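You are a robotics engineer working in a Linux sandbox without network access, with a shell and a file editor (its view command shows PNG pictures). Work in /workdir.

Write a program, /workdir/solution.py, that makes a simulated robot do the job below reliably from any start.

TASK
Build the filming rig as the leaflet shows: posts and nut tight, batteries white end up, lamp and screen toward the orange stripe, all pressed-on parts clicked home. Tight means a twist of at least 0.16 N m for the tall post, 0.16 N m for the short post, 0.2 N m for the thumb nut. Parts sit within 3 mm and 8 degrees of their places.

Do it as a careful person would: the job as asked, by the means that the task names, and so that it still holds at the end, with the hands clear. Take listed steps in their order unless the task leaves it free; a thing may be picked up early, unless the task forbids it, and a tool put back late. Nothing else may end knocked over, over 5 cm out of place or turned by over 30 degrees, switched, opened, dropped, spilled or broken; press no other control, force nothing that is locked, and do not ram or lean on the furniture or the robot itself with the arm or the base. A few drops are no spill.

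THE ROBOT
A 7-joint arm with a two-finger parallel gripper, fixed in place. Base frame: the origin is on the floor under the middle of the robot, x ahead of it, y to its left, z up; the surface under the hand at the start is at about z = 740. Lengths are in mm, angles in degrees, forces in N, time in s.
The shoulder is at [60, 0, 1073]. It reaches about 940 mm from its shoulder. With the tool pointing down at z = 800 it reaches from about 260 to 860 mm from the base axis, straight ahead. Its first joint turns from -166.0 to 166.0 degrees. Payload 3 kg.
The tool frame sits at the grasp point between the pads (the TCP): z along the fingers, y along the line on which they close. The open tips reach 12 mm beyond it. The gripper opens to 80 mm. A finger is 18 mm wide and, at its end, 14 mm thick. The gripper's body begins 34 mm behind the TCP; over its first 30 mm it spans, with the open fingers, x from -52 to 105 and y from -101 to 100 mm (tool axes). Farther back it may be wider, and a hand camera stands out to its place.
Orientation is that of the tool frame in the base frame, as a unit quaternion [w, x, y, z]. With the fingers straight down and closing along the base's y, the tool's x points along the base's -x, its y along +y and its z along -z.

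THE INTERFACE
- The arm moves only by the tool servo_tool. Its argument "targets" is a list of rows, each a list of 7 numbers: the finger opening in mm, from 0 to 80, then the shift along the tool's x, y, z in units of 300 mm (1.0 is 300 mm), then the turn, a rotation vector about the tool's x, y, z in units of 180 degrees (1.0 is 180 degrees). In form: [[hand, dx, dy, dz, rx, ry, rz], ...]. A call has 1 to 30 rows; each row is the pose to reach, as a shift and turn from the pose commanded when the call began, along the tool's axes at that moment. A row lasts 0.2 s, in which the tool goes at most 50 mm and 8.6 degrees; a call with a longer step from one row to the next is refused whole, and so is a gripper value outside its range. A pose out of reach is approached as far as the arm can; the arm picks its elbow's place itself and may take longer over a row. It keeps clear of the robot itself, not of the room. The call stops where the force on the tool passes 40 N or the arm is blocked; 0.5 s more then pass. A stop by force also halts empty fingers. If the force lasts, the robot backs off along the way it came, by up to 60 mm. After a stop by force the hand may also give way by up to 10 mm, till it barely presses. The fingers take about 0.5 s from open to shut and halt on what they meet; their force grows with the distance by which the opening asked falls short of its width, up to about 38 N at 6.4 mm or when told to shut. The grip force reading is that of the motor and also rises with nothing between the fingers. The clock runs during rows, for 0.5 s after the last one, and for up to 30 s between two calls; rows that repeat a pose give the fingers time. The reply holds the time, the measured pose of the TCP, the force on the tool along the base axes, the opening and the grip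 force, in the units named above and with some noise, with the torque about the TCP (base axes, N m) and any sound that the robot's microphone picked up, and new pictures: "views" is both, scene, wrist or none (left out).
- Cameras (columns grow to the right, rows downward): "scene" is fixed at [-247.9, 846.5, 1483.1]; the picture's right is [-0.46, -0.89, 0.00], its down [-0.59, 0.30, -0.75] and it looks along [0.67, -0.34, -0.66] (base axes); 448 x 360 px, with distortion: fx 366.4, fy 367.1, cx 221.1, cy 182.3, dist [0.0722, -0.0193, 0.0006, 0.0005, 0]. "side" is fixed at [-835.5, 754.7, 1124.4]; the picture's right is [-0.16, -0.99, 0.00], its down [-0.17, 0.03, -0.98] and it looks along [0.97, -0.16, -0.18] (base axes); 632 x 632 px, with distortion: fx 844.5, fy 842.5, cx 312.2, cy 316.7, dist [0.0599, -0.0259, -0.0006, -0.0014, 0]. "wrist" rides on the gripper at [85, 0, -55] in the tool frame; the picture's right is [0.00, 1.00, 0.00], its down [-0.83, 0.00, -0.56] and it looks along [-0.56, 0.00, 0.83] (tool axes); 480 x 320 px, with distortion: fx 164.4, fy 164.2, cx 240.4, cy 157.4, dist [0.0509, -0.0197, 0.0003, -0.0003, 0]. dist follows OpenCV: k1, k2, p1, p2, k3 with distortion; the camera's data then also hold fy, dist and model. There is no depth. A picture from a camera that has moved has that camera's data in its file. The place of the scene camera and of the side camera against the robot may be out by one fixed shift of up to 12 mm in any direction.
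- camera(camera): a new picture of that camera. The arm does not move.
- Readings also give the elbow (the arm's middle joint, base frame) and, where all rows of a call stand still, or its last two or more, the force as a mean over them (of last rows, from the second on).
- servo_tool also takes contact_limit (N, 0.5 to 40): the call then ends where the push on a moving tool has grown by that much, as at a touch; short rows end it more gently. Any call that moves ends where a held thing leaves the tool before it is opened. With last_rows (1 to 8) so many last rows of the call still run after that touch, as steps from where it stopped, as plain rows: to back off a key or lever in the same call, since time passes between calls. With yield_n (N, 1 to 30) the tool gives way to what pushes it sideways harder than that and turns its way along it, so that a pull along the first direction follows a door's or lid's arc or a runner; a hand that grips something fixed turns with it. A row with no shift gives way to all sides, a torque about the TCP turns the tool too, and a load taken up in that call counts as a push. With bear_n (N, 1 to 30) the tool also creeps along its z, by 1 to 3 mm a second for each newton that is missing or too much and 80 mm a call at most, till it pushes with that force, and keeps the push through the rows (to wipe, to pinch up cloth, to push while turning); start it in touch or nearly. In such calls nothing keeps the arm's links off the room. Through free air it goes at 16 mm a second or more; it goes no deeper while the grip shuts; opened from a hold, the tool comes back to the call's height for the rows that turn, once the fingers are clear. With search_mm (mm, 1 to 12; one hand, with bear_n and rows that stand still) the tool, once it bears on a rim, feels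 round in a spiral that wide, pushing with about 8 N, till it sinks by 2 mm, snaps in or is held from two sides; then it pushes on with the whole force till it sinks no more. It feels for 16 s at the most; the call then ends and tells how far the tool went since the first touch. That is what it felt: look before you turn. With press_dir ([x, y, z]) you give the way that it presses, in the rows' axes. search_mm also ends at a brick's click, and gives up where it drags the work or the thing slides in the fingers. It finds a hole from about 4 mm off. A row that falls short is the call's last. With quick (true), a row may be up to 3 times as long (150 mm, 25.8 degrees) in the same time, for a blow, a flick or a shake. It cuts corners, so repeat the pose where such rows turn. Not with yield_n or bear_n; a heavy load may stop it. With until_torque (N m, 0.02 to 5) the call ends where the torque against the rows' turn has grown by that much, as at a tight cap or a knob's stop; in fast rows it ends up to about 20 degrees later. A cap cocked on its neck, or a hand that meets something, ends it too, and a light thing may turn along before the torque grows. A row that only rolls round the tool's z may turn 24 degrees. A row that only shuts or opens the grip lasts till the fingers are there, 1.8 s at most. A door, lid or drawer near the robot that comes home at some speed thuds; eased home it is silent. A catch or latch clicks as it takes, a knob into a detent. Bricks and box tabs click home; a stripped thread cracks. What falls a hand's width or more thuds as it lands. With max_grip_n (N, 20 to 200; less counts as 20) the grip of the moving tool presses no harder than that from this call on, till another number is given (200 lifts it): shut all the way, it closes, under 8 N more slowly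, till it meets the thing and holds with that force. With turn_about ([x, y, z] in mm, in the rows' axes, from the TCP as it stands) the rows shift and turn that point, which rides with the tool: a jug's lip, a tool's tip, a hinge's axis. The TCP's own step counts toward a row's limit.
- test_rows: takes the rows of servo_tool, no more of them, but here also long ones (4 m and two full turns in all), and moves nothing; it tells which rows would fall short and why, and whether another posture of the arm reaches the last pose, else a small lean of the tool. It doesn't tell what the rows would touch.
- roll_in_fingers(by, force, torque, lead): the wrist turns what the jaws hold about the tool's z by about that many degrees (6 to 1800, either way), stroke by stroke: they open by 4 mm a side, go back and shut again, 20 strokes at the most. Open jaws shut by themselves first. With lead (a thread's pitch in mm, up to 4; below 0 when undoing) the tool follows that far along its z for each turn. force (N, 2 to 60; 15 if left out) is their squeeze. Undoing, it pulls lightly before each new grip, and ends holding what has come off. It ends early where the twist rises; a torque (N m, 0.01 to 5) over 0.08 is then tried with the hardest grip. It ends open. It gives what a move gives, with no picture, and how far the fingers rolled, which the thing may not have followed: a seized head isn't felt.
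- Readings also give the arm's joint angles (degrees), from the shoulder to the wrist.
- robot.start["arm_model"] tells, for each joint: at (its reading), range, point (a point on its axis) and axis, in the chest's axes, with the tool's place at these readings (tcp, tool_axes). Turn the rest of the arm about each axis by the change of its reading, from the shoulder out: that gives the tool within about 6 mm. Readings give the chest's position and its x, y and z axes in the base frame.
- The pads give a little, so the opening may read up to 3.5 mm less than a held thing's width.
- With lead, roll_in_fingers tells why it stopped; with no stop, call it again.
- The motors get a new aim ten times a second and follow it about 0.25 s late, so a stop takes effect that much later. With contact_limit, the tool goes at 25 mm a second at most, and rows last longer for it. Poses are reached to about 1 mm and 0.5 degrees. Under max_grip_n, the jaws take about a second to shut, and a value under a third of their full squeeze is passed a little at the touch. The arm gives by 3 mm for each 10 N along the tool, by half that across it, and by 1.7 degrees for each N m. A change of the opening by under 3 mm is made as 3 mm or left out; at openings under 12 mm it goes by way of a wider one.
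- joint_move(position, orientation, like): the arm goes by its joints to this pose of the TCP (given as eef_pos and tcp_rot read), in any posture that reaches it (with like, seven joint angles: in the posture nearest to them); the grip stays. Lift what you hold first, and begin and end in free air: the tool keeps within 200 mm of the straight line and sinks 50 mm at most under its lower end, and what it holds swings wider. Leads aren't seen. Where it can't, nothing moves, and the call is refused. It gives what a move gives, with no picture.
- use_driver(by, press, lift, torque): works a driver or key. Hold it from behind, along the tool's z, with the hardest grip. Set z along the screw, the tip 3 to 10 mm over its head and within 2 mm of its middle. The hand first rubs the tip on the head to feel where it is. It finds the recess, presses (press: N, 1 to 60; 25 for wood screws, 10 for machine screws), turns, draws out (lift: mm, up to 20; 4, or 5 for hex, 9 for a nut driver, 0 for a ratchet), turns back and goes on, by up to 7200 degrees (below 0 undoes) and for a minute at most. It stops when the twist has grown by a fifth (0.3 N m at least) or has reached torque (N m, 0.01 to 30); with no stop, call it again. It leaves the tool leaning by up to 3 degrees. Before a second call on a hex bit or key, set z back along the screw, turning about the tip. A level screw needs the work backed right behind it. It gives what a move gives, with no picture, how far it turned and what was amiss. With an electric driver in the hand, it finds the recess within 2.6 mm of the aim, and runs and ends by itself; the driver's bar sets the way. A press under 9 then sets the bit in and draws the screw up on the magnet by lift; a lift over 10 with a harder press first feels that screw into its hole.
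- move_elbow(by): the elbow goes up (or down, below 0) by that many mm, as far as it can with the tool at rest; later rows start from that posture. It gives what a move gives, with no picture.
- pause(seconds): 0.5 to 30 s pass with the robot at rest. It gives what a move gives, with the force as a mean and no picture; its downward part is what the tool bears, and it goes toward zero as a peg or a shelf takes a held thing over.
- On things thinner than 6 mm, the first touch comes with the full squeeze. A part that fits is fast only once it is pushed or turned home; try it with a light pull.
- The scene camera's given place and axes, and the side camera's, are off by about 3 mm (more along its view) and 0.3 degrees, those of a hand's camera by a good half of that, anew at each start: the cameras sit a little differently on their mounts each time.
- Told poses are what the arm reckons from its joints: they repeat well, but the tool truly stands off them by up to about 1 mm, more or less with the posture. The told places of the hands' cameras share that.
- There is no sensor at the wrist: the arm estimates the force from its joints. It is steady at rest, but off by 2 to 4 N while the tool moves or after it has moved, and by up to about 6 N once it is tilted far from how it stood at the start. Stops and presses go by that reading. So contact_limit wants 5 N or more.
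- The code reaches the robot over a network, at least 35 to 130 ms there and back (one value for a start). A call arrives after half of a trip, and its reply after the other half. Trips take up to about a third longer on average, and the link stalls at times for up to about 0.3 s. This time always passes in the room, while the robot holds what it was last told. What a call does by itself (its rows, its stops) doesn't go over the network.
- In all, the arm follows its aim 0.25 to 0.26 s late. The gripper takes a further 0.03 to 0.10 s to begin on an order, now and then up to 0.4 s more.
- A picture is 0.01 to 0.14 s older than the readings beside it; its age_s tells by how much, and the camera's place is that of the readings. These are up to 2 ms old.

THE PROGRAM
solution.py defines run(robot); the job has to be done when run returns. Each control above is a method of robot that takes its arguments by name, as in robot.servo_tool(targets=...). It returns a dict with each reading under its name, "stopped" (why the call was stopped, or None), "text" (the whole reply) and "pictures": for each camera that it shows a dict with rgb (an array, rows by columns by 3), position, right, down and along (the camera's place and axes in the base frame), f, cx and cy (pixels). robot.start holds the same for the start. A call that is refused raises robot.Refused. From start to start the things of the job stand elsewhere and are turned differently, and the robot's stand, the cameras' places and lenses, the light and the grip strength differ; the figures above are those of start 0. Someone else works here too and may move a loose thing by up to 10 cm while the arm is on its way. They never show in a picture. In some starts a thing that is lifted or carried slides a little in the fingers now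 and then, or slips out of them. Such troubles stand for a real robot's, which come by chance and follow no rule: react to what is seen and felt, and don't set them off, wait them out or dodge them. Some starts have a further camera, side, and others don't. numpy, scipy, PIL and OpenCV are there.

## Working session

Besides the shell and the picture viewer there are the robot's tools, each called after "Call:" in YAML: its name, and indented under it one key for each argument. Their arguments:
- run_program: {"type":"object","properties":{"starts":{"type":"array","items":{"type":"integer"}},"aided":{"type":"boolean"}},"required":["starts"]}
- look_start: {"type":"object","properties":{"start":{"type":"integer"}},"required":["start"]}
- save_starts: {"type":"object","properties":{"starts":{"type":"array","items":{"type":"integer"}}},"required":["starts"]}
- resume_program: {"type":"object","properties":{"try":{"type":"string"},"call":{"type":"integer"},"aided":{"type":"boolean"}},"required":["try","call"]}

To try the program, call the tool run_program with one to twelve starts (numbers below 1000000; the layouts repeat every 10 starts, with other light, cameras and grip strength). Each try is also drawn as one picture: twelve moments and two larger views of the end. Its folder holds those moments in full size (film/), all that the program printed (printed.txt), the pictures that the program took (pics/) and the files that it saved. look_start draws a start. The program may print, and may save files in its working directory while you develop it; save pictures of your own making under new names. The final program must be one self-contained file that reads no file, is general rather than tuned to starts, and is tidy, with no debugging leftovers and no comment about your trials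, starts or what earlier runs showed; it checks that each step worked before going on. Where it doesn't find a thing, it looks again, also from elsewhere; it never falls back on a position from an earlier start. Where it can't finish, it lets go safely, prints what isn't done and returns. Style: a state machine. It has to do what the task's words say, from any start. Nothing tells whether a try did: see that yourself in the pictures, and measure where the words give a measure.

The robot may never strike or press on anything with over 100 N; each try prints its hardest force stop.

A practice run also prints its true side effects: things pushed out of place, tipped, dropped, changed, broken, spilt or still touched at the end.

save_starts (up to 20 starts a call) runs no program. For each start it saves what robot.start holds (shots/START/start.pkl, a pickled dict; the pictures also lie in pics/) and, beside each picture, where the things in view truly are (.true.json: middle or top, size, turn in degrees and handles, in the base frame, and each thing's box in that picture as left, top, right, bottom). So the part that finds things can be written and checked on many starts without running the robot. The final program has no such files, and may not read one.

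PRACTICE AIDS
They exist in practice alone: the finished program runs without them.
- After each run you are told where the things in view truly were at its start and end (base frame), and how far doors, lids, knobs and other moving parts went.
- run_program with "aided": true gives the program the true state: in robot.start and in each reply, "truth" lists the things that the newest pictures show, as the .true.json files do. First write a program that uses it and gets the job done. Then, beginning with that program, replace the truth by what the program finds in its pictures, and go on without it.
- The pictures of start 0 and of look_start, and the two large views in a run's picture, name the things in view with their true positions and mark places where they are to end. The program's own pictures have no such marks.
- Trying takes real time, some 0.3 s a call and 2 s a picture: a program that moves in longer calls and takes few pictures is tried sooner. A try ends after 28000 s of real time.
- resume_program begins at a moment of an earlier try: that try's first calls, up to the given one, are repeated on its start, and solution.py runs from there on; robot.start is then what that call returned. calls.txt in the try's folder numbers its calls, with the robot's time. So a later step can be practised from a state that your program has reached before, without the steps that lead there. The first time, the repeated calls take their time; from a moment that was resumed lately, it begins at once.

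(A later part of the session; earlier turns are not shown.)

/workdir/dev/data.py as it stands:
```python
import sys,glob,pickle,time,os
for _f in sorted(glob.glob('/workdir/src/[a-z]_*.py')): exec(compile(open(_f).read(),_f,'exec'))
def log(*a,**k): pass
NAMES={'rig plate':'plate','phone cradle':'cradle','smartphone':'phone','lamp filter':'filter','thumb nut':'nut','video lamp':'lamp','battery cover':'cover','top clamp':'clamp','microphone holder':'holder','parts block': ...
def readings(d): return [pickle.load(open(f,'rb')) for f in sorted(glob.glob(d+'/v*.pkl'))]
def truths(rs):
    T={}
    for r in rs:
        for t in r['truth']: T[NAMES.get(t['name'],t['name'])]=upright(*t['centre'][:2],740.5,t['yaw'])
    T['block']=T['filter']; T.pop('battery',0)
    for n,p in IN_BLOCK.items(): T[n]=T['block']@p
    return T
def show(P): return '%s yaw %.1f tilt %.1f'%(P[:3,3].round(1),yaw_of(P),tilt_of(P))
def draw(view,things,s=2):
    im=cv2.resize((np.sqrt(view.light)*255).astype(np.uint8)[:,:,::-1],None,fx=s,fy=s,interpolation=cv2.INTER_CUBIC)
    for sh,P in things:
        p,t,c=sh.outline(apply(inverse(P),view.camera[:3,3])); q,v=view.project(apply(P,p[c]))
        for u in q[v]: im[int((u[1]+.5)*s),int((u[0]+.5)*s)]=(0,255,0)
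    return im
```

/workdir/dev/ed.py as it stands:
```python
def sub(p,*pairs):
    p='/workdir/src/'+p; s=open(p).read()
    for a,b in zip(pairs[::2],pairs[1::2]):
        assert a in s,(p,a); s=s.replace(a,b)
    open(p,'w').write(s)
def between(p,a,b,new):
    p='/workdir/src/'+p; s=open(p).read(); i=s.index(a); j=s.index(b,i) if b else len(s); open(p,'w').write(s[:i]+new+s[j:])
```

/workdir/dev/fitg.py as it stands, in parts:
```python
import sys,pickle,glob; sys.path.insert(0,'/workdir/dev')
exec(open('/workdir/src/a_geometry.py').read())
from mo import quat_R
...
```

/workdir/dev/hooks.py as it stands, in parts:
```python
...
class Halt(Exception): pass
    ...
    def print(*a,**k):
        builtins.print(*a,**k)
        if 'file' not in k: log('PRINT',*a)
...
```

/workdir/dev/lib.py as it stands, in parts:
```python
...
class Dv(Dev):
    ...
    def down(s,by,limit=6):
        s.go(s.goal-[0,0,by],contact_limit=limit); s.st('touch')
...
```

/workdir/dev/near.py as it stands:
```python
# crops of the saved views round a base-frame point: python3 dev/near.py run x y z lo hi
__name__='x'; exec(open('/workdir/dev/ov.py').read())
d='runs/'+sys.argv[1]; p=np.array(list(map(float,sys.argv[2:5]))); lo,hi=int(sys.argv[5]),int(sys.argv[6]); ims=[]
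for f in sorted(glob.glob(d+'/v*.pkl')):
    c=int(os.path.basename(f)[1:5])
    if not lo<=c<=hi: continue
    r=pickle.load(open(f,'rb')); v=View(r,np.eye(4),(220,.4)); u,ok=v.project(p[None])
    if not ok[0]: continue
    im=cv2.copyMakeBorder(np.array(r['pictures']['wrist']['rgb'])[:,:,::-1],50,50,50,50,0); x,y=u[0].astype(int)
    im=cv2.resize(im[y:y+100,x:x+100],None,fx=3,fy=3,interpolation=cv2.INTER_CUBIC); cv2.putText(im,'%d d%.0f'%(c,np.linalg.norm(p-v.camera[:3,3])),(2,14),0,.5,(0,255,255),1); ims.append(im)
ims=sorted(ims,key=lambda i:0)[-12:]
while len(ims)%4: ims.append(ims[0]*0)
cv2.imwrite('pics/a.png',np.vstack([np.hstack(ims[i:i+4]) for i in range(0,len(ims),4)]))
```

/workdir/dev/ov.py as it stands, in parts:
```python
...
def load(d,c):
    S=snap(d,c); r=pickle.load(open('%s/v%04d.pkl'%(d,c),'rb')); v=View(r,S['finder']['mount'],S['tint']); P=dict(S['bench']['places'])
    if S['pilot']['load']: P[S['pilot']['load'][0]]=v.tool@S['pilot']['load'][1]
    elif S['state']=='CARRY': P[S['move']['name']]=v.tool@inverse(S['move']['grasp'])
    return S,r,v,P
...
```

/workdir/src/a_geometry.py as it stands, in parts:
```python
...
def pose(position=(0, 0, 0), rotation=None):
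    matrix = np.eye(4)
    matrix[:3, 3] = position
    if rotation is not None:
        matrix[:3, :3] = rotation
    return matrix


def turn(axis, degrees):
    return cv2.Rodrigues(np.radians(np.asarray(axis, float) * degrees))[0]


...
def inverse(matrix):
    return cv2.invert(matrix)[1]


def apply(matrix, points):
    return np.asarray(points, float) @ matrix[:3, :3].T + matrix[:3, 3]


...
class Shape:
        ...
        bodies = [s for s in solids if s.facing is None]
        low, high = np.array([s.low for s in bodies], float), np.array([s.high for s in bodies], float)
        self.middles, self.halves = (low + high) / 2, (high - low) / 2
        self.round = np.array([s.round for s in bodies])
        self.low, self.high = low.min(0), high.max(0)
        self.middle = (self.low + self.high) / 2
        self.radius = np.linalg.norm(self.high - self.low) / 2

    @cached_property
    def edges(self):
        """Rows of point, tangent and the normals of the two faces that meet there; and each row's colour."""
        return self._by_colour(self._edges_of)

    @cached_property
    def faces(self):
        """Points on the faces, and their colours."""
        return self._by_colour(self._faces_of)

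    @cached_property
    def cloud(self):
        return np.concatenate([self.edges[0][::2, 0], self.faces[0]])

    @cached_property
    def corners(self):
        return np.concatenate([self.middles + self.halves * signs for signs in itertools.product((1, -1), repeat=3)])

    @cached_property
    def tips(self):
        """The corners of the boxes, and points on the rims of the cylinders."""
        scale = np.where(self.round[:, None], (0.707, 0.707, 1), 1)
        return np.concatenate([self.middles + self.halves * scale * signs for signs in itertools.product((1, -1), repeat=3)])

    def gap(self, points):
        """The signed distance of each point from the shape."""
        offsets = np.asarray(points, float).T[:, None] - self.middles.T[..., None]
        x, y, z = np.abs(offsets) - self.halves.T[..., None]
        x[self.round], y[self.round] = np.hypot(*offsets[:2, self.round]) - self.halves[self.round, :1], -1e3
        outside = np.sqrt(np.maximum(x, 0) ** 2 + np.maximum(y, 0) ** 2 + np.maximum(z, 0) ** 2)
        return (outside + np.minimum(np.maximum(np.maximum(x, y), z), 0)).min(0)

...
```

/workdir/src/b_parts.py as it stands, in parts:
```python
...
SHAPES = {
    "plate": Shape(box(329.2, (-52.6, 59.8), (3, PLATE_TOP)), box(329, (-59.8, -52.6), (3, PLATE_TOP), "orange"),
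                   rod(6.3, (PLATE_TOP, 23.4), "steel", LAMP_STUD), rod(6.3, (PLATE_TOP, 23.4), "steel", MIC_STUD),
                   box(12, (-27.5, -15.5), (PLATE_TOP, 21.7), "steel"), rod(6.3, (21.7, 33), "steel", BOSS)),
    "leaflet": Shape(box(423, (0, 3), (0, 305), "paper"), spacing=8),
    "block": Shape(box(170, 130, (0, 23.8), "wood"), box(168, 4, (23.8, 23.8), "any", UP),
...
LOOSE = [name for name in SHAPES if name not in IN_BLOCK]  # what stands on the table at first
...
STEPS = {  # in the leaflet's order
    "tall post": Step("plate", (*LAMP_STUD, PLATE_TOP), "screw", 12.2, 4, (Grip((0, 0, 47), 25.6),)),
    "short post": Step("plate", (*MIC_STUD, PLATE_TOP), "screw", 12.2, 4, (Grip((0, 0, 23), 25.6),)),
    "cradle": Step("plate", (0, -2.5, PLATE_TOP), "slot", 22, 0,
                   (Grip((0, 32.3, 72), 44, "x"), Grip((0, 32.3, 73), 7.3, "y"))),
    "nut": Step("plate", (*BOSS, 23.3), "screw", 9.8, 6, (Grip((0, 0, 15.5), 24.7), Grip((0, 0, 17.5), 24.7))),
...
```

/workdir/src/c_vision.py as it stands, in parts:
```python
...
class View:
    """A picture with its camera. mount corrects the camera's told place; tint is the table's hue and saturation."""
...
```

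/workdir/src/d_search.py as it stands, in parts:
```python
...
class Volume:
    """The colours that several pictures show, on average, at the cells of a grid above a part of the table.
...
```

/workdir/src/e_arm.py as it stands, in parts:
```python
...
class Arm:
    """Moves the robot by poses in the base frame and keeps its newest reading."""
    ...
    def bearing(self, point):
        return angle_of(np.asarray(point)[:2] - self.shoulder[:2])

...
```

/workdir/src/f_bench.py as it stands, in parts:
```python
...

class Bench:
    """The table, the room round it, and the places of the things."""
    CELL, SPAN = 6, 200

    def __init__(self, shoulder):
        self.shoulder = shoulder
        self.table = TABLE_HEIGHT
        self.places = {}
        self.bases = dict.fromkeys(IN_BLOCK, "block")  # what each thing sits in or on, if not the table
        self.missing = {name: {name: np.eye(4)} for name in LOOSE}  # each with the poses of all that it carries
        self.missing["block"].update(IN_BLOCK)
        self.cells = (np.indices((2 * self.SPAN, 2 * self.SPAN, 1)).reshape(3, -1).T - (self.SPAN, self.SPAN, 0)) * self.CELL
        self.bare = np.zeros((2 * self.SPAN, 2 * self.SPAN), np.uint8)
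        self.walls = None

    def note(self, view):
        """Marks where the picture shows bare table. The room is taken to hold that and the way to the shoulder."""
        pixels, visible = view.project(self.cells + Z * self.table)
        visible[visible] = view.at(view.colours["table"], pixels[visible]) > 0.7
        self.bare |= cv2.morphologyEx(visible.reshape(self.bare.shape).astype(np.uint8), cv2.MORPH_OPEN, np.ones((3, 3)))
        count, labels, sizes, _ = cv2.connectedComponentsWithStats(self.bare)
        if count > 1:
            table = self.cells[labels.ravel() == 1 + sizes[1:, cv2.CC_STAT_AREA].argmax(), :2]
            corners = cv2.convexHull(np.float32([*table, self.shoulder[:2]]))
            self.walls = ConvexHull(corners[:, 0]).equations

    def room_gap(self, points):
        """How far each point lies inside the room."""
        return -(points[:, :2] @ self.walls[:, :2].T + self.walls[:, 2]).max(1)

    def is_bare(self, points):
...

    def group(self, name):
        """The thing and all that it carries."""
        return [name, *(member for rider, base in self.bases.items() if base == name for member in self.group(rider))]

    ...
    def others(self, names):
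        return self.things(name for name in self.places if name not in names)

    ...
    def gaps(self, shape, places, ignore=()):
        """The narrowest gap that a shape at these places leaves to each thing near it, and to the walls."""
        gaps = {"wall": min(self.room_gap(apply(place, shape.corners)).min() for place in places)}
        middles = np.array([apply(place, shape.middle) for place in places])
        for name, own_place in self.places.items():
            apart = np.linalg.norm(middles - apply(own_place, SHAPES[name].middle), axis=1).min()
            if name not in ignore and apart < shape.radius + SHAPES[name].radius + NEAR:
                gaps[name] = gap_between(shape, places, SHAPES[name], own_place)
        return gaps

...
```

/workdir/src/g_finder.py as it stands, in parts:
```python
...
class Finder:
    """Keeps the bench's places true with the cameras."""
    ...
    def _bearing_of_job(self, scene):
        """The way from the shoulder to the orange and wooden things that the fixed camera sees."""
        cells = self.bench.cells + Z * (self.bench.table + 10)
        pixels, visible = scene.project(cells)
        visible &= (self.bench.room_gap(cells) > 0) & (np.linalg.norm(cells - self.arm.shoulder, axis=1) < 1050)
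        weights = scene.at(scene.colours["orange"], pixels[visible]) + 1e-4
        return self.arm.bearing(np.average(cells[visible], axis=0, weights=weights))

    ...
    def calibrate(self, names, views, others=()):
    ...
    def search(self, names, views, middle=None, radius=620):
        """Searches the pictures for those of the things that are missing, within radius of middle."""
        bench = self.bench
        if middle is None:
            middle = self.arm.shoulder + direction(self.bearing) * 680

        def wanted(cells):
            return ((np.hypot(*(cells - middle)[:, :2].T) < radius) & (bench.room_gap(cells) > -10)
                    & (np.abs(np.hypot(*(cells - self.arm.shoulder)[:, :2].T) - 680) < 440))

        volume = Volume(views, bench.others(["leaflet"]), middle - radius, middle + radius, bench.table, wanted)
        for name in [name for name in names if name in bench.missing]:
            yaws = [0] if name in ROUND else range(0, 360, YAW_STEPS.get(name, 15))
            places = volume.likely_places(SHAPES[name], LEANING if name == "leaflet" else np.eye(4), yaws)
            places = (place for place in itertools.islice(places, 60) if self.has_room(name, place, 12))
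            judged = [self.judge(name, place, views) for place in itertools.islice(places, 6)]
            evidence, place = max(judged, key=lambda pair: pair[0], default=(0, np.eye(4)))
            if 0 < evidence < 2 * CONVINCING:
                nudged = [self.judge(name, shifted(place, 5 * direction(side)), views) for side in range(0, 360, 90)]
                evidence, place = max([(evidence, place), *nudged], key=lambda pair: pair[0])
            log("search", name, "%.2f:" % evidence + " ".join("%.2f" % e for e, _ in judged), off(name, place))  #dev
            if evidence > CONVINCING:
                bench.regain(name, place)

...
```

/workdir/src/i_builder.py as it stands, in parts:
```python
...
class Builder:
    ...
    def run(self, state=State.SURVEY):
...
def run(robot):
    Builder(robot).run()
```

View /workdir/pics/a.png

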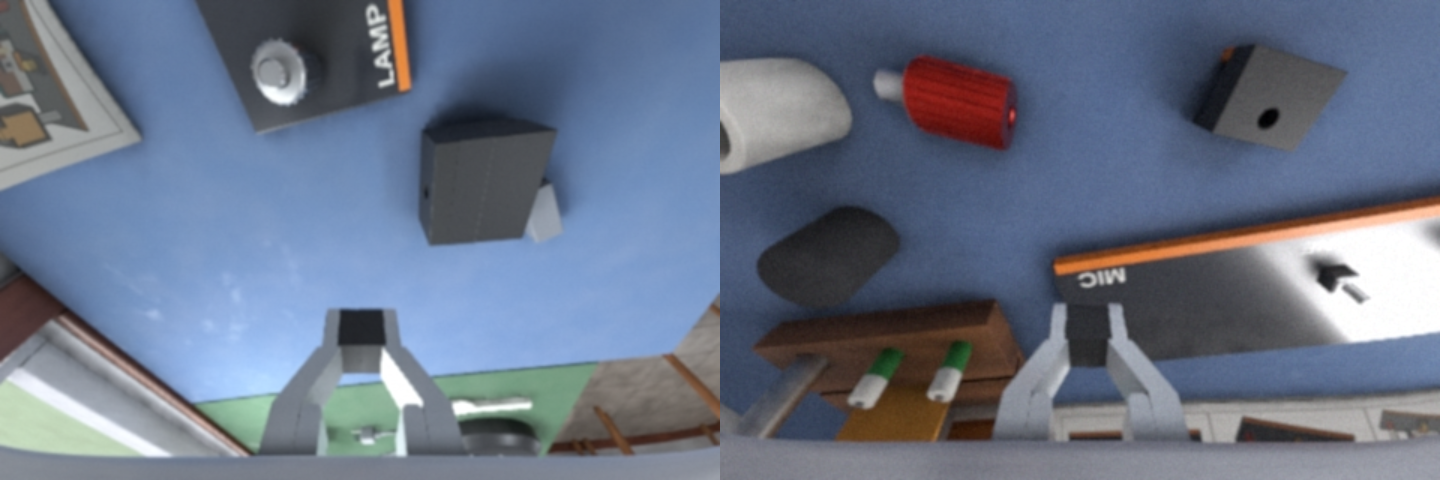

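```bash
cd /workdir && sed -n 3,45p runs/034_start49/log.txt | cut -c1-150 | grep -v "^#45 search [cnshwt]"; python3 dev/ov.py 034_start49 80 80:plate >/dev/null; python3 - <<'EOF'
import pickle,glob,cv2,numpy as np
r=pickle.load(open('runs/034_start49/v0080.pkl','rb')); print(r['eef_pos'],r['tcp_rot'],r['width'],r['joint angles']); print([(t['name'],t['centre']) for t in r['truth']])
a=cv2.resize(np.array(r['pictures']['wrist']['rgb'])[:,:,::-1],None,fx=1.5,fy=1.5)
f=sorted(glob.glob('runs/034_start49/film/*'))[1]; b=cv2.imread(f); b=cv2.resize(b,(int(b.shape[1]*480/b.shape[0]),480))
cv2.imwrite('pics/a.png',np.hstack([a,b]))
EOF
```

```text
#45 mount [ 1.67 -0.89 -2.04] table 739.06
#45 search block 0.48:0.14 0.48 0.02 0.04 0.03 0.04 
#45 search lamp 0.12:0.10 0.09 0.10 0.12 0.11 0.12 ERR(-15.3 -781.8 -0.3 y-4.3)
#45 mount [ 1.54 -0.53 -1.47] table 739.47
#45 == PLAN tall post real 109s sim 84
#78 search lamp 0.13:0.05 0.12 0.02 0.11 0.12 0.10 ERR(-4.1 -747.1 0.1 y-4.3)
#78 MOVE DRAG plate (-135, 10.5, 28) lean 22 {'itself': 4, 'lean': 4, 'way': 3, 'lack': 6, 'spin': 4}
#80 refit plate s0.69 n263 c0.75 d(0.9 -0.4 -0.0|-0.0 -0.0 0.1) ERR(1.3 -1.5 0.5 y0.4)
#83 PRINT tall post, grip: the fingers met something on their way to the plate
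#83 == RECOVER tall post real 148s sim 171
#89 refit plate s0.76 n598 c0.85 d(-0.9 0.4 -0.0|-0.0 -0.0 -0.0) ERR(0.5 -1.1 0.5 y0.4)
#89 == PLAN tall post real 153s sim 180
#121 search lamp 0.24:0.12 0.06 0.16 0.04 0.20 0.10 ERR(-21.8 -740.1 0.1 y-3.7)
#121 MOVE DRAG plate (-135, 10.5, 28) lean 22 {'itself': 4, 'lean': 4, 'way': 3, 'lack': 6, 'spin': 4}
#123 refit plate s0.70 n266 c0.76 d(1.2 -0.3 -0.0|-0.0 -0.0 -0.0) ERR(1.7 -1.4 0.5 y0.4)
#129 PRINT tall post, grip: the fingers met something on their way to the plate
#129 == RECOVER tall post real 189s sim 250
#135 refit plate s0.76 n598 c0.86 d(-1.3 0.4 -0.0|-0.0 -0.0 0.0) ERR(0.4 -1.1 0.5 y0.4)
#135 == PLAN tall post real 192s sim 259
#135 MOVE DRAG plate (-135, 10.5, 28) lean 22 {'itself': 4, 'lean': 4, 'way': 3, 'lack': 6, 'spin': 4}
#137 refit plate s0.70 n266 c0.75 d(1.3 -0.3 -0.0|-0.0 -0.0 -0.0) ERR(1.6 -1.3 0.5 y0.4)
#143 PRINT tall post, grip: the fingers met something on their way to the plate
#143 == RECOVER tall post real 198s sim 273
#149 refit plate s0.76 n597 c0.85 d(-1.3 0.1 -0.0|-0.0 -0.0 0.0) ERR(0.3 -1.2 0.5 y0.4)
#149 == PLAN tall post real 203s sim 282
#149 MOVE DRAG plate (-135, 10.5, 28) lean 22 {'itself': 4, 'lean': 4, 'way': 3, 'lack': 6, 'spin': 4}
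#151 refit plate s0.74 n264 c0.75 d(1.2 -0.3 -0.0|-0.0 -0.0 0.0) ERR(1.5 -1.5 0.5 y0.4)
#157 PRINT tall post, grip: the fingers met something on their way to the plate
#157 == RECOVER tall post real 210s sim 296
#163 refit plate s0.76 n599 c0.85 d(-1.2 0.5 -0.0|-0.0 -0.0 -0.0) ERR(0.3 -1.0 0.5 y0.4)
#163 == PLAN tall post real 214s sim 305
#163 MOVE DRAG plate (-135, 10.5, 28) lean 22 {'itself': 4, 'lean': 4, 'way': 3, 'lack': 6, 'spin': 4}
#165 refit plate s0.68 n266 c0.75 d(1.0 -0.5 -0.0|-0.0 0.0 0.1) ERR(1.3 -1.5 0.5 y0.4)
#171 PRINT tall post, grip: the fingers met something on their way to the plate
#171 == RECOVER tall post real 220s sim 319
[420.5, 727.9, 797.8] [0.182, -0.231, 0.955, 0.044] 19.6 [62.3, 62.7, 4.1, 65.7, -27.6, 37.1, 56.5]
[('rig plate', [515.0, 628.0, 757.0]), ('phone cradle', [166.0, 841.0, 788.0]), ('smartphone', [801.0, 413.0, 781.0]), ('microphone', [748.0, 322.0, 795.0]), ('lamp filter', [760.0, 388.0, 790.0]), ('battery', [691.0, 416.0, 770.0]), ('battery', [716.0, 373.0, 770.0]), ('tall post', [344.0, 743.0, 776.0]), ('short post', [544.0, 307.0, 764.0]), ('thumb nut', [276.0, 573.0, 749.0]), ('video lamp', [370.0, 821.0, 777.0]), ('battery cover', [212.0, 614.0, 749.0]), ('top clamp', [426.0, 435.0, 751.0]), ('microphone holder', [608.0, 323.0, 762.0]), ('windscreen', [680.0, 266.0, 762.0]), ('leaflet', [609.0, 807.0, 873.0])]Traceback (most recent call last):
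  File "/workdir/dev/ov.py", line 23, in <module>
    else: cv2.imwrite('pics/a.png',np.hstack(ims))
                                   ~~~~~~~~~^^^^^
    return _nx.concatenate(arrs, 1, dtype=dtype, casting=casting)
           ~~~~~~~~~~~~~~~^^^^^^^^^^^^^^^^^^^^^^^^^^^^^^^^^^^^^^^
ValueError: all the input array dimensions except for the concatenation axis must match exactly, but along dimension 0, the array at index 0 has size 480 and the array at index 1 has size 880
```

View /workdir/pics/a.png

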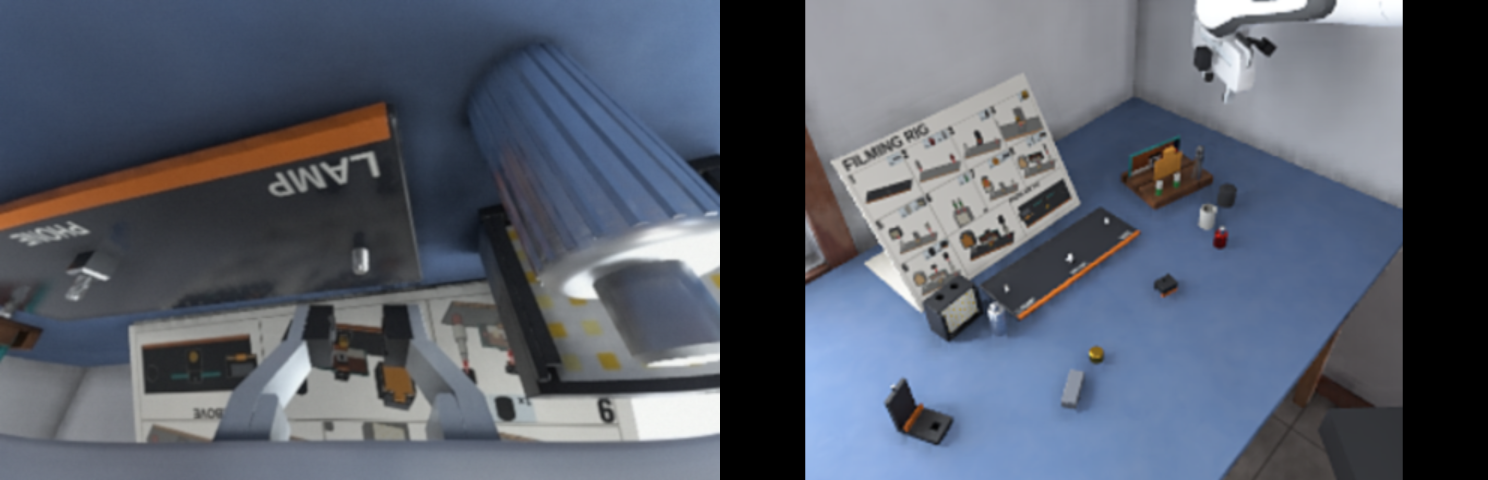

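```bash
cd /workdir && export OMP_NUM_THREADS=1 OPENBLAS_NUM_THREADS=1 && python3 - <<'EOF'
exec(open('dev/ed.py').read())
sub('f_bench.py',
'''        self.walls = None
''','''        self.rim = self.walls = None
''',
'''            corners = cv2.convexHull(np.float32([*table, self.shoulder[:2]]))
            self.walls = ConvexHull(corners[:, 0]).equations

    def room_gap(self, points):
        """How far each point lies inside the room."""
        return -(points[:, :2] @ self.walls[:, :2].T + self.walls[:, 2]).max(1)
''','''            corners = cv2.convexHull(np.float32(table))[:, 0]
            self.rim, self.walls = (ConvexHull(points).equations for points in (corners, [*corners, self.shoulder[:2]]))
''',
'self.room_gap(apply(place, shape.corners))','depth_in(self.walls, apply(place, shape.corners))',
'''class Bench:''','''def depth_in(sides, points):
    """How far each point lies inside a convex outline, seen from above."""
    return -(points[:, :2] @ sides[:, :2].T + sides[:, 2]).max(1)


class Bench:''')
sub('g_finder.py','(self.bench.room_gap(cells) > 0)','(depth_in(self.bench.rim, cells) > 0)','(bench.room_gap(cells) > -10)','(depth_in(bench.rim, cells) > -10)')
EOF
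cat > dev/det.py <<'EOF'
# offline survey on recorded runs: python3 dev/det.py 034_start45 ...
exec(open('/workdir/dev/data.py').read())
class R: pass
def survey(d):
    rs=readings('runs/'+d)[:20]; S=pickle.load(open(sorted(glob.glob('runs/%s/s*PLAN.pkl'%d))[0],'rb')); S0=pickle.load(open('runs/%s/s0000_SURVEY.pkl'%d,'rb'))
    rs=[pickle.load(open(f,'rb')) for f in sorted(glob.glob('runs/%s/v*.pkl'%d)) if int(f[-8:-4])<=S['call']]
    T={NAMES.get(t['name'],t['name']):t for r in rs for t in r['truth']}
    b=Bench(S['bench']['shoulder']); vars(b).update(S0['bench']); arm=Arm.__new__(Arm); arm.shoulder=b.shoulder
    F=Finder.__new__(Finder); vars(F).update(S0['finder'],arm=arm,bench=b,pilot=None)
    global log,off
    def off(n,P):
        if n not in T or n=='leaflet': return ''
        return '' if np.linalg.norm(apply(P,SHAPES[n].middle)[:2]-T[n]['centre'][:2])<7 else 'WRONG'
    def log(*a):
        if a[0]=='search':
            e,rest=a[2].split(':'); rest=list(map(float,rest.split())); print('%s %s#%d%s'%(a[1][:5],e[1:],np.argmax(rest) if rest else -1,a[3]),end=' | ')
    vs=[View(q,np.eye(4),F.tint) for q in rs]; t=time.time(); print(d[-2:],end=' ')
    for v in vs[:10]: b.note(v)
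    F.search(('plate','leaflet'),vs[:10]); F.bearing=arm.bearing(b.places['plate'][:3,3])
    for v in vs[10:]: b.note(v)
    F.calibrate(['plate'],vs[16:],vs); F.search(LOOSE,vs); print('%.0fs'%(time.time()-t),flush=True)
for d in sys.argv[1:]: survey(d)
EOF
(python3 dev/det.py 034_start4{0,2,3,4,5} 033_start30 > /tmp/a.txt 2>&1 &  python3 dev/det.py 034_start4{6,8,9} 033_start3{1,2,3} > /tmp/b.txt 2>&1; wait); cat /tmp/a.txt /tmp/b.txt
```

```text
40 plate .45#0 | leafl .79#0 | block .46#1 | lamp .60#0 | cradl .45#1 | nut .32#0 | short .65#0 | holde .47#0 | cover .58#0 | winds .45#0 | clamp .56#0 | tall  .60#0 | 19s
42 plate .50#0 | leafl .75#0 | block .46#1 | lamp .65#2 | cradl .45#3 | nut .40#0 | short .69#0 | holde .50#0 | cover .58#0 | winds .39#0 | clamp .49#0 | tall  .51#0 | 18s
43 plate .54#0 | leafl .79#0 | block .50#1 | lamp .63#1 | cradl .60#0 | nut .43#0 | short .66#0 | holde .77#0 | cover .77#0 | winds .40#0 | clamp .50#0 | tall  .62#0 | 19s
44 plate .53#0 | leafl .81#0 | block .49#1 | lamp .63#0 | cradl .50#1 | nut .42#0 | short .58#0 | holde .74#0 | cover .63#0 | winds .39#0 | clamp .56#0 | tall  .80#1WRONG | 30s
45 plate .50#0 | leafl .78#0 | block .51#1 | lamp .65#2 | cradl .06#3WRONG | nut .37#0 | short .67#0 | holde .40#0 | cover .72#0 | winds .39#0 | clamp .55#0 | tall  .55#0 | 31s
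30 plate .56#0 | leafl .80#0 | block .47#1 | lamp .58#2 | cradl .56#0 | nut .34#0 | short .60#0 | holde .77#0 | cover .57#0 | winds .45#0 | clamp .56#0 | tall  .60#0 | 32s
46 plate .49#0 | leafl .66#0 | block .52#1 | lamp .65#0 | cradl .59#0 | nut .47#0 | short .63#0 | holde .67#0 | cover .55#0 | winds .40#0 | clamp .57#0 | tall  .65#0 | 18s
48 plate .49#0 | leafl .84#0 | block .46#1 | lamp .61#2 | cradl .51#1 | nut .37#0 | short .62#0 | holde .71#0 | cover .62#0 | winds .39#0 | clamp .62#0 | tall  .60#0 | 18s
49 plate .44#0 | leafl .66#0 | block .48#1 | lamp .58#2 | cradl .56#0 | nut .47#0 | short .66#0 | holde .53#0 | cover .74#0 | winds .43#0 | clamp .54#0 | tall  .56#0 | 18s
31 plate .57#0 | leafl .74#0 | block .50#1 | lamp .64#1 | cradl .59#1 | nut .47#0 | short .61#0 | holde .75#0 | cover .69#0 | winds .42#0 | clamp .68#0 | tall  .63#0 | 28s
32 plate .53#0 | leafl .61#0 | block .49#1 | lamp .58#0 | cradl .53#0 | nut .43#0 | short .68#0 | holde .73#0 | cover .55#0 | winds .43#0 | clamp .55#0 | tall  .50#0 | 33s
33 plate .58#0 | leafl .78#0 | block .48#1 | lamp .59#0 | cradl .60#0 | nut .38#0 | short .66#0 | holde .75#0 | cover .79#0 | winds .42#0 | clamp .51#0 | tall  .61#0 | 31s
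```

```bash
cd /workdir && export OMP_NUM_THREADS=1 OPENBLAS_NUM_THREADS=1 && grep "tall post\|cradle" runs/034_start44/log.txt | head -3; python3 - <<'EOF'
exec(open('/workdir/dev/data.py').read())
S=pickle.load(open('runs/034_start44/s0045_PLAN.pkl','rb')); print(show(S['bench']['places']['tall post']))
r=pickle.load(open('runs/034_start44/v0013.pkl','rb')); print([(t['name'],t['centre']) for t in r['truth']])
import subprocess; p=S['bench']['places']['tall post'][:3,3]; subprocess.run(['python3','dev/near.py','034_start44',str(p[0]),str(p[1]),'780','0','45'])
EOF
```

```text
#45 search cradle 0.50:0.50 0.17 0.08 0.10 0.14 0.09 ERR(-0.3 -0.5 -0.5 y-0.5)
#45 search tall post 0.80:0.51 0.80 0.24 0.00 0.17 0.00 ERR(154.3 174.3 0.2)
#45 == PLAN tall post real 111s sim 84
[571.5 951.4 740.5] yaw 0.0 tilt 0.0
[('rig plate', [530.0, 577.0, 757.0]), ('phone cradle', [183.0, 769.0, 788.0]), ('smartphone', [788.0, 418.0, 781.0]), ('microphone', [739.0, 324.0, 795.0]), ('lamp filter', [748.0, 391.0, 790.0]), ('battery', [677.0, 415.0, 770.0]), ('battery', [705.0, 374.0, 770.0]), ('tall post', [426.0, 786.0, 776.0]), ('short post', [477.0, 420.0, 764.0]), ('thumb nut', [332.0, 511.0, 749.0]), ('video lamp', [353.0, 835.0, 777.0]), ('battery cover', [353.0, 725.0, 749.0]), ('top clamp', [431.0, 455.0, 751.0]), ('microphone holder', [482.0, 351.0, 762.0]), ('windscreen', [572.0, 229.0, 762.0])]
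```

View /workdir/pics/a.png

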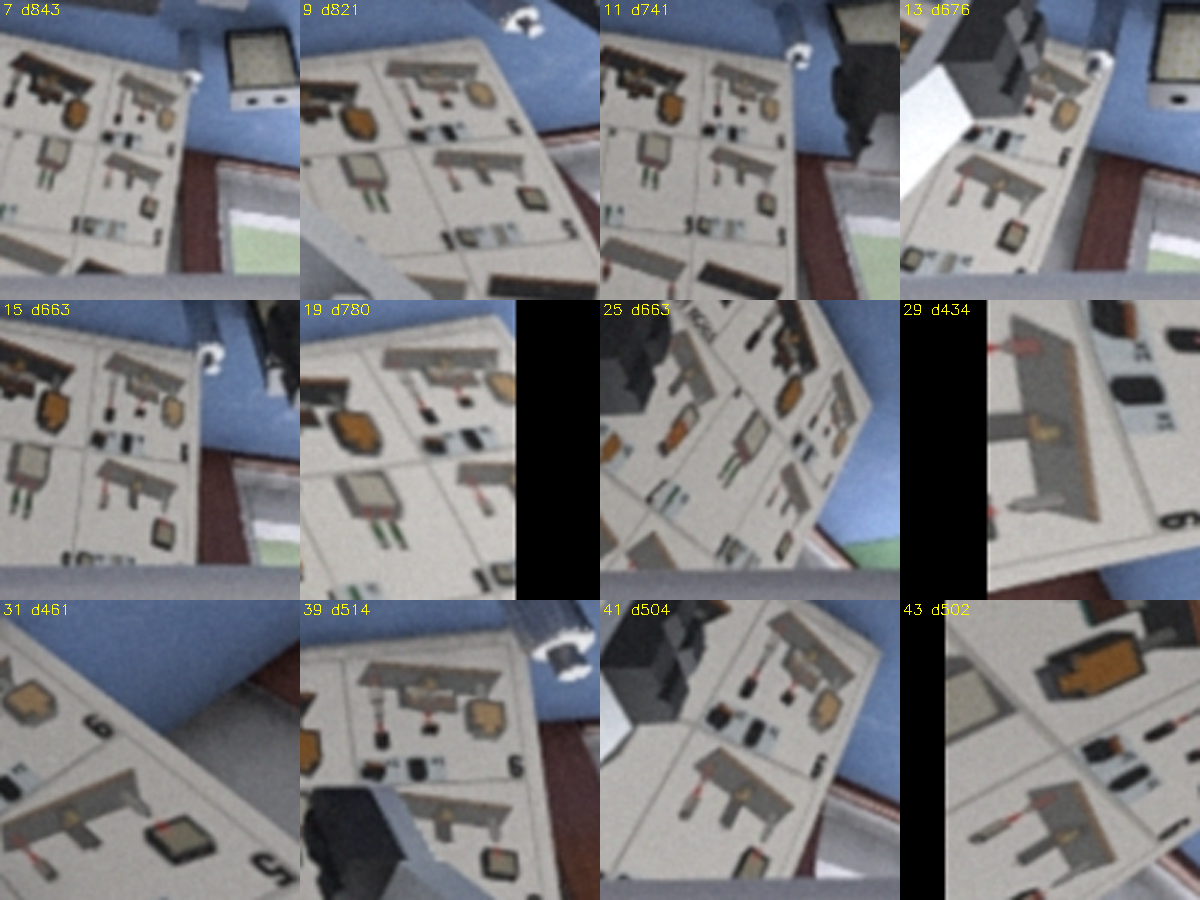

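```bash
cd /workdir && export OMP_NUM_THREADS=1 OPENBLAS_NUM_THREADS=1 && python3 - <<'EOF'
exec(open('dev/ed.py').read())
sub('f_bench.py',
'''    def group(self, name):''','''    def is_open(self, points):
        """Which points lie over the part of the table that the job can be on: not behind the leaflet or far off."""
        inside = (depth_in(self.rim, points) > -10) & (np.abs(np.hypot(*(points - self.shoulder)[:, :2].T) - 640) < 400)
        if "leaflet" in self.places:
            x, y, _ = apply(inverse(self.places["leaflet"]), points).T
            inside &= (y < 0) | (np.abs(x) > SHAPES["leaflet"].high[0])
        return inside

    def group(self, name):''')
between('g_finder.py','        def wanted(cells):','        for name in [name for name in names if name in bench.missing]','''        volume = Volume(views, bench.others(["leaflet"]), middle - radius, middle + radius, bench.table,
                        lambda cells: bench.is_open(cells) & (np.hypot(*(cells - middle)[:, :2].T) < radius))
''')
sub('g_finder.py','itertools.islice(places, 60)','itertools.islice(places, 100)','itertools.islice(places, 6)','itertools.islice(places, 12)')
EOF
(python3 dev/det.py 034_start4{0,2,3,4,5} 033_start30 > /tmp/a.txt 2>&1 &  python3 dev/det.py 034_start4{6,8,9} 033_start3{1,2,3} > /tmp/b.txt 2>&1; wait); cat /tmp/a.txt /tmp/b.txt; python3 dev/near.py 034_start45 193 822 770 0 45
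```

```text
40 plate .45#0 | leafl .79#0 | block .46#1 | lamp .60#0 | cradl .45#1 | nut .32#0 | short .65#0 | holde .47#0 | cover .58#0 | winds .45#0 | clamp .56#0 | tall  .60#0 | 25s
42 plate .50#0 | leafl .75#0 | block .46#1 | lamp .65#2 | cradl .45#3 | nut .40#0 | short .69#0 | holde .50#0 | cover .58#0 | winds .39#0 | clamp .49#0 | tall  .51#0 | 30s
43 plate .54#0 | leafl .79#0 | block .50#1 | lamp .63#1 | cradl .60#0 | nut .43#0 | short .66#0 | holde .77#0 | cover .77#0 | winds .40#0 | clamp .50#0 | tall  .62#0 | 36s
44 plate .53#0 | leafl .81#0 | block .49#1 | lamp .63#0 | cradl .50#1 | nut .42#0 | short .58#0 | holde .74#0 | cover .63#0 | winds .39#0 | clamp .56#0 | tall  .51#0 | 35s
45 plate .50#0 | leafl .78#0 | block .51#1 | lamp .65#2 | cradl .59#7 | nut .37#0 | short .67#0 | holde .40#0 | cover .72#0 | winds .39#0 | clamp .55#0 | tall  .55#0 | 35s
30 plate .56#0 | leafl .80#0 | block .47#1 | lamp .58#2 | cradl .56#0 | nut .34#0 | short .60#0 | holde .77#0 | cover .57#0 | winds .45#0 | clamp .56#0 | tall  .60#0 | 32s
46 plate .49#0 | leafl .66#0 | block .52#1 | lamp .65#0 | cradl .59#0 | nut .47#0 | short .63#0 | holde .67#0 | cover .55#0 | winds .40#0 | clamp .57#0 | tall  .65#0 | 26s
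48 plate .49#0 | leafl .84#0 | block .46#1 | lamp .61#3 | cradl .51#1 | nut .37#0 | short .62#0 | holde .71#0 | cover .62#0 | winds .39#0 | clamp .62#0 | tall  .60#0 | 31s
49 plate .44#0 | leafl .66#0 | block .48#1 | lamp .58#2 | cradl .56#0 | nut .47#0 | short .66#0 | holde .53#0 | cover .74#0 | winds .43#0 | clamp .54#0 | tall  .56#0 | 31s
31 plate .57#0 | leafl .74#0 | block .50#1 | lamp .64#1 | cradl .59#1 | nut .47#0 | short .61#0 | holde .75#0 | cover .69#0 | winds .42#0 | clamp .68#0 | tall  .63#0 | 35s
32 plate .53#0 | leafl .61#0 | block .49#1 | lamp .58#0 | cradl .53#0 | nut .43#0 | short .68#0 | holde .73#0 | cover .55#0 | winds .43#0 | clamp .55#0 | tall  .50#0 | 34s
33 plate .58#0 | leafl .78#0 | block .48#1 | lamp .59#0 | cradl .60#0 | nut .38#0 | short .66#0 | holde .75#0 | cover .79#0 | winds .42#0 | clamp .51#0 | tall  .61#0 | 32s
```

View /workdir/pics/a.png

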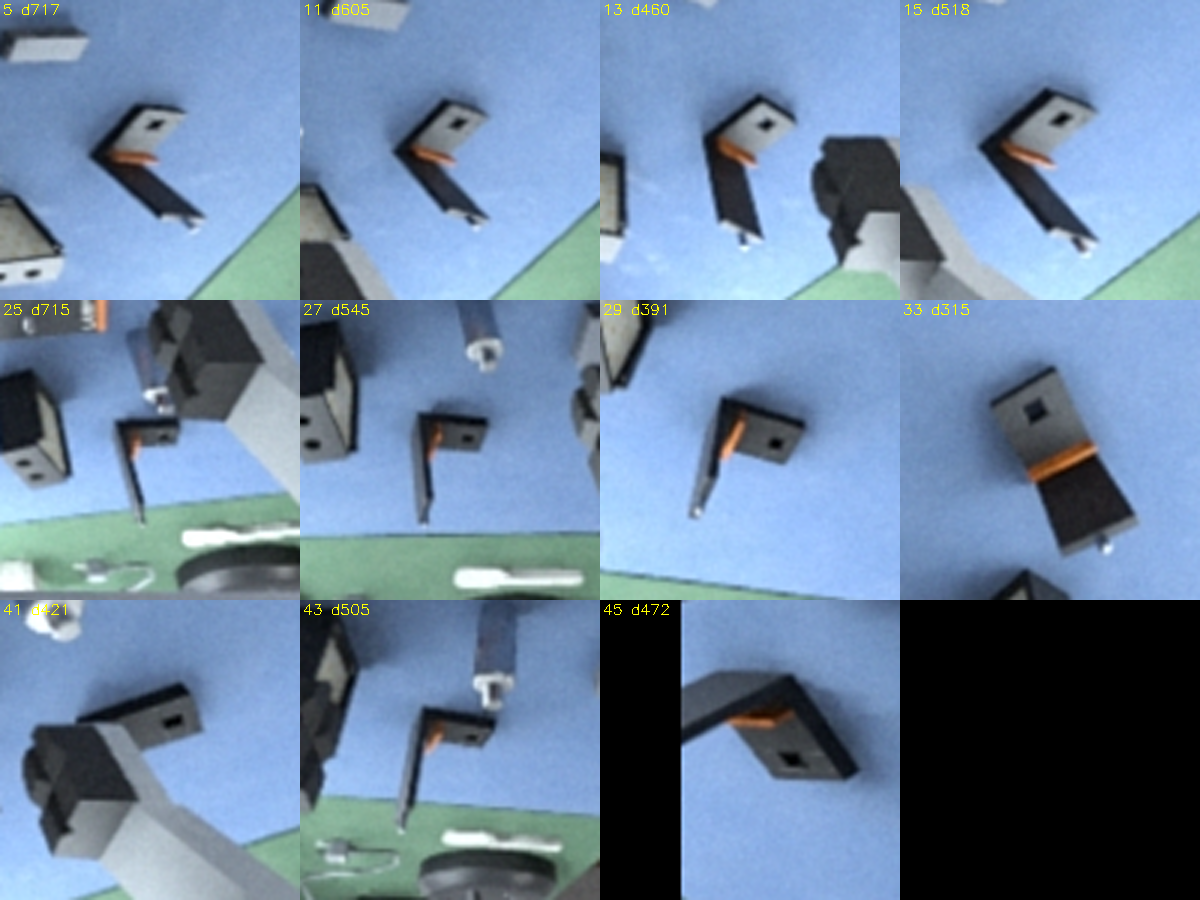

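```bash
cd /workdir && export OMP_NUM_THREADS=1 OPENBLAS_NUM_THREADS=1 && cp -r src /tmp/src_ctx4 && python3 - <<'EOF'
exec(open('dev/ed.py').read())
# geometry: resting poses
sub('a_geometry.py',
'''    def gap(self, points):''','''    @cached_property
    def rests(self):
        """The poses in which the shape can lie on a table at height 0, upright first."""
        if self.round.all():
            return [self.laid(turn(X, angle)) for angle in (0, 90, 180)]
        weights = self.halves.prod(1)
        facets = np.unique(ConvexHull(self.tips).equations.round(2), axis=0)
        depths = -facets @ np.r_[weights @ self.middles / weights.sum(), 1]
        leaning = [np.cos(np.maximum(np.arccos(np.clip(facets[:, :3] @ normal, -1, 1)) - 0.12, 0)) for normal in facets[:, :3]]
        downs = [facet[:3] for facet, depth, cosines in zip(facets, depths, leaning) if np.all(depth * cosines <= depths + 0.5)]
        spins = [Rotation.align_vectors([-Z], [down])[0].as_matrix() for down in downs if down[2] > -0.99]
        return [self.laid(spin) for spin in (np.eye(3), *spins)]

    def laid(self, rotation):
        """The pose, with this rotation, in which the shape's lowest point is at height 0."""
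        return pose(-Z * (self.edges[0][:, 0] @ rotation[2]).min(), rotation)

    def gap(self, points):''')
EOF
python3 - <<'EOF'
exec(open('/workdir/dev/data.py').read())
for n in STEPS: print(n,[(r[2,:3].round(2).tolist(),round(r[2,3],1)) for r in SHAPES[n].rests])
EOF
```

```text
tall post [([0.0, 0.0, 1.0], np.float64(-0.0)), ([0.0, 1.0, 0.0], np.float64(13.1)), ([0.0, 0.0, -1.0], np.float64(72.8))]
short post [([0.0, 0.0, 1.0], np.float64(-0.0)), ([0.0, 1.0, 0.0], np.float64(13.1)), ([0.0, 0.0, -1.0], np.float64(47.8))]
cradle [([0.0, 0.0, 1.0], np.float64(-0.0)), ([1.0, 0.0, 0.0], np.float64(22.0)), ([0.0, 0.78, -0.62], np.float64(36.3)), ([-0.0, -1.0, 0.0], np.float64(36.0)), ([-1.0, 0.0, 0.0], np.float64(22.0))]
nut [([0.0, 0.0, 1.0], np.float64(-0.0)), ([0.0, 1.0, 0.0], np.float64(12.3)), ([0.0, 0.0, -1.0], np.float64(18.2))]
lamp [([0.0, 0.0, 1.0], np.float64(-0.0)), ([1.0, 0.0, 0.0], np.float64(41.9)), ([0.0, 1.0, 0.0], np.float64(23.6)), ([0.0, 0.03, -1.0], np.float64(75.7)), ([-0.0, 0.0, -1.0], np.float64(75.2)), ([-0.0, -1.0, 0.0], np.float64(24.0)), ([-1.0, 0.0, 0.0], np.float64(41.9))]
holder [([0.0, 0.0, 1.0], np.float64(-0.0)), ([0.0, 1.0, 0.0], np.float64(15.9)), ([0.0, 0.0, -1.0], np.float64(45.1))]
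left battery [([0.0, 0.0, 1.0], np.float64(-0.0)), ([0.0, 1.0, 0.0], np.float64(7.0)), ([0.0, 0.0, -1.0], np.float64(49.0))]
right battery [([0.0, 0.0, 1.0], np.float64(-0.0)), ([0.0, 1.0, 0.0], np.float64(7.0)), ([0.0, 0.0, -1.0], np.float64(49.0))]
filter [([0.0, 0.0, 1.0], np.float64(-0.0)), ([0.0, 1.0, 0.06], np.float64(1.6)), ([-0.0, 0.0, -1.0], np.float64(88.0)), ([-0.0, -1.0, 0.06], np.float64(1.6))]
cover [([0.0, 0.0, 1.0], np.float64(-0.0)), ([1.0, 0.0, 0.0], np.float64(29.8)), ([0.0, 1.0, 0.0], np.float64(11.7)), ([-0.0, 0.0, -1.0], np.float64(17.8)), ([-0.0, -1.0, 0.0], np.float64(11.7)), ([-1.0, 0.0, 0.0], np.float64(29.8))]
phone [([0.0, 0.0, 1.0], np.float64(-0.0)), ([0.0, 1.0, 0.0], np.float64(4.1)), ([-0.0, 0.0, -1.0], np.float64(70.5)), ([-0.0, -1.0, 0.0], np.float64(4.1))]
microphone [([0.0, 0.0, 1.0], np.float64(-0.0)), ([0.0, 1.0, 0.0], np.float64(9.9)), ([0.0, 0.0, -1.0], np.float64(98.2))]
windscreen [([0.0, 0.0, 1.0], np.float64(-0.0)), ([0.0, 1.0, 0.0], np.float64(18.9)), ([0.0, 0.0, -1.0], np.float64(43.5))]
clamp [([0.0, 0.0, 1.0], np.float64(-0.0)), ([1.0, 0.0, 0.01], np.float64(17.8)), ([1.0, 0.0, 0.0], np.float64(17.8)), ([0.0, 1.0, 0.01], np.float64(13.8)), ([0.0, 1.0, 0.0], np.float64(13.9)), ([-0.0, 0.0, -1.0], np.float64(22.2)), ([-0.0, -1.0, 0.0], np.float64(13.9)), ([-1.0, 0.0, 0.01], np.float64(17.8)), ([-1.0, 0.0, 0.0], np.float64(17.8))]
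```

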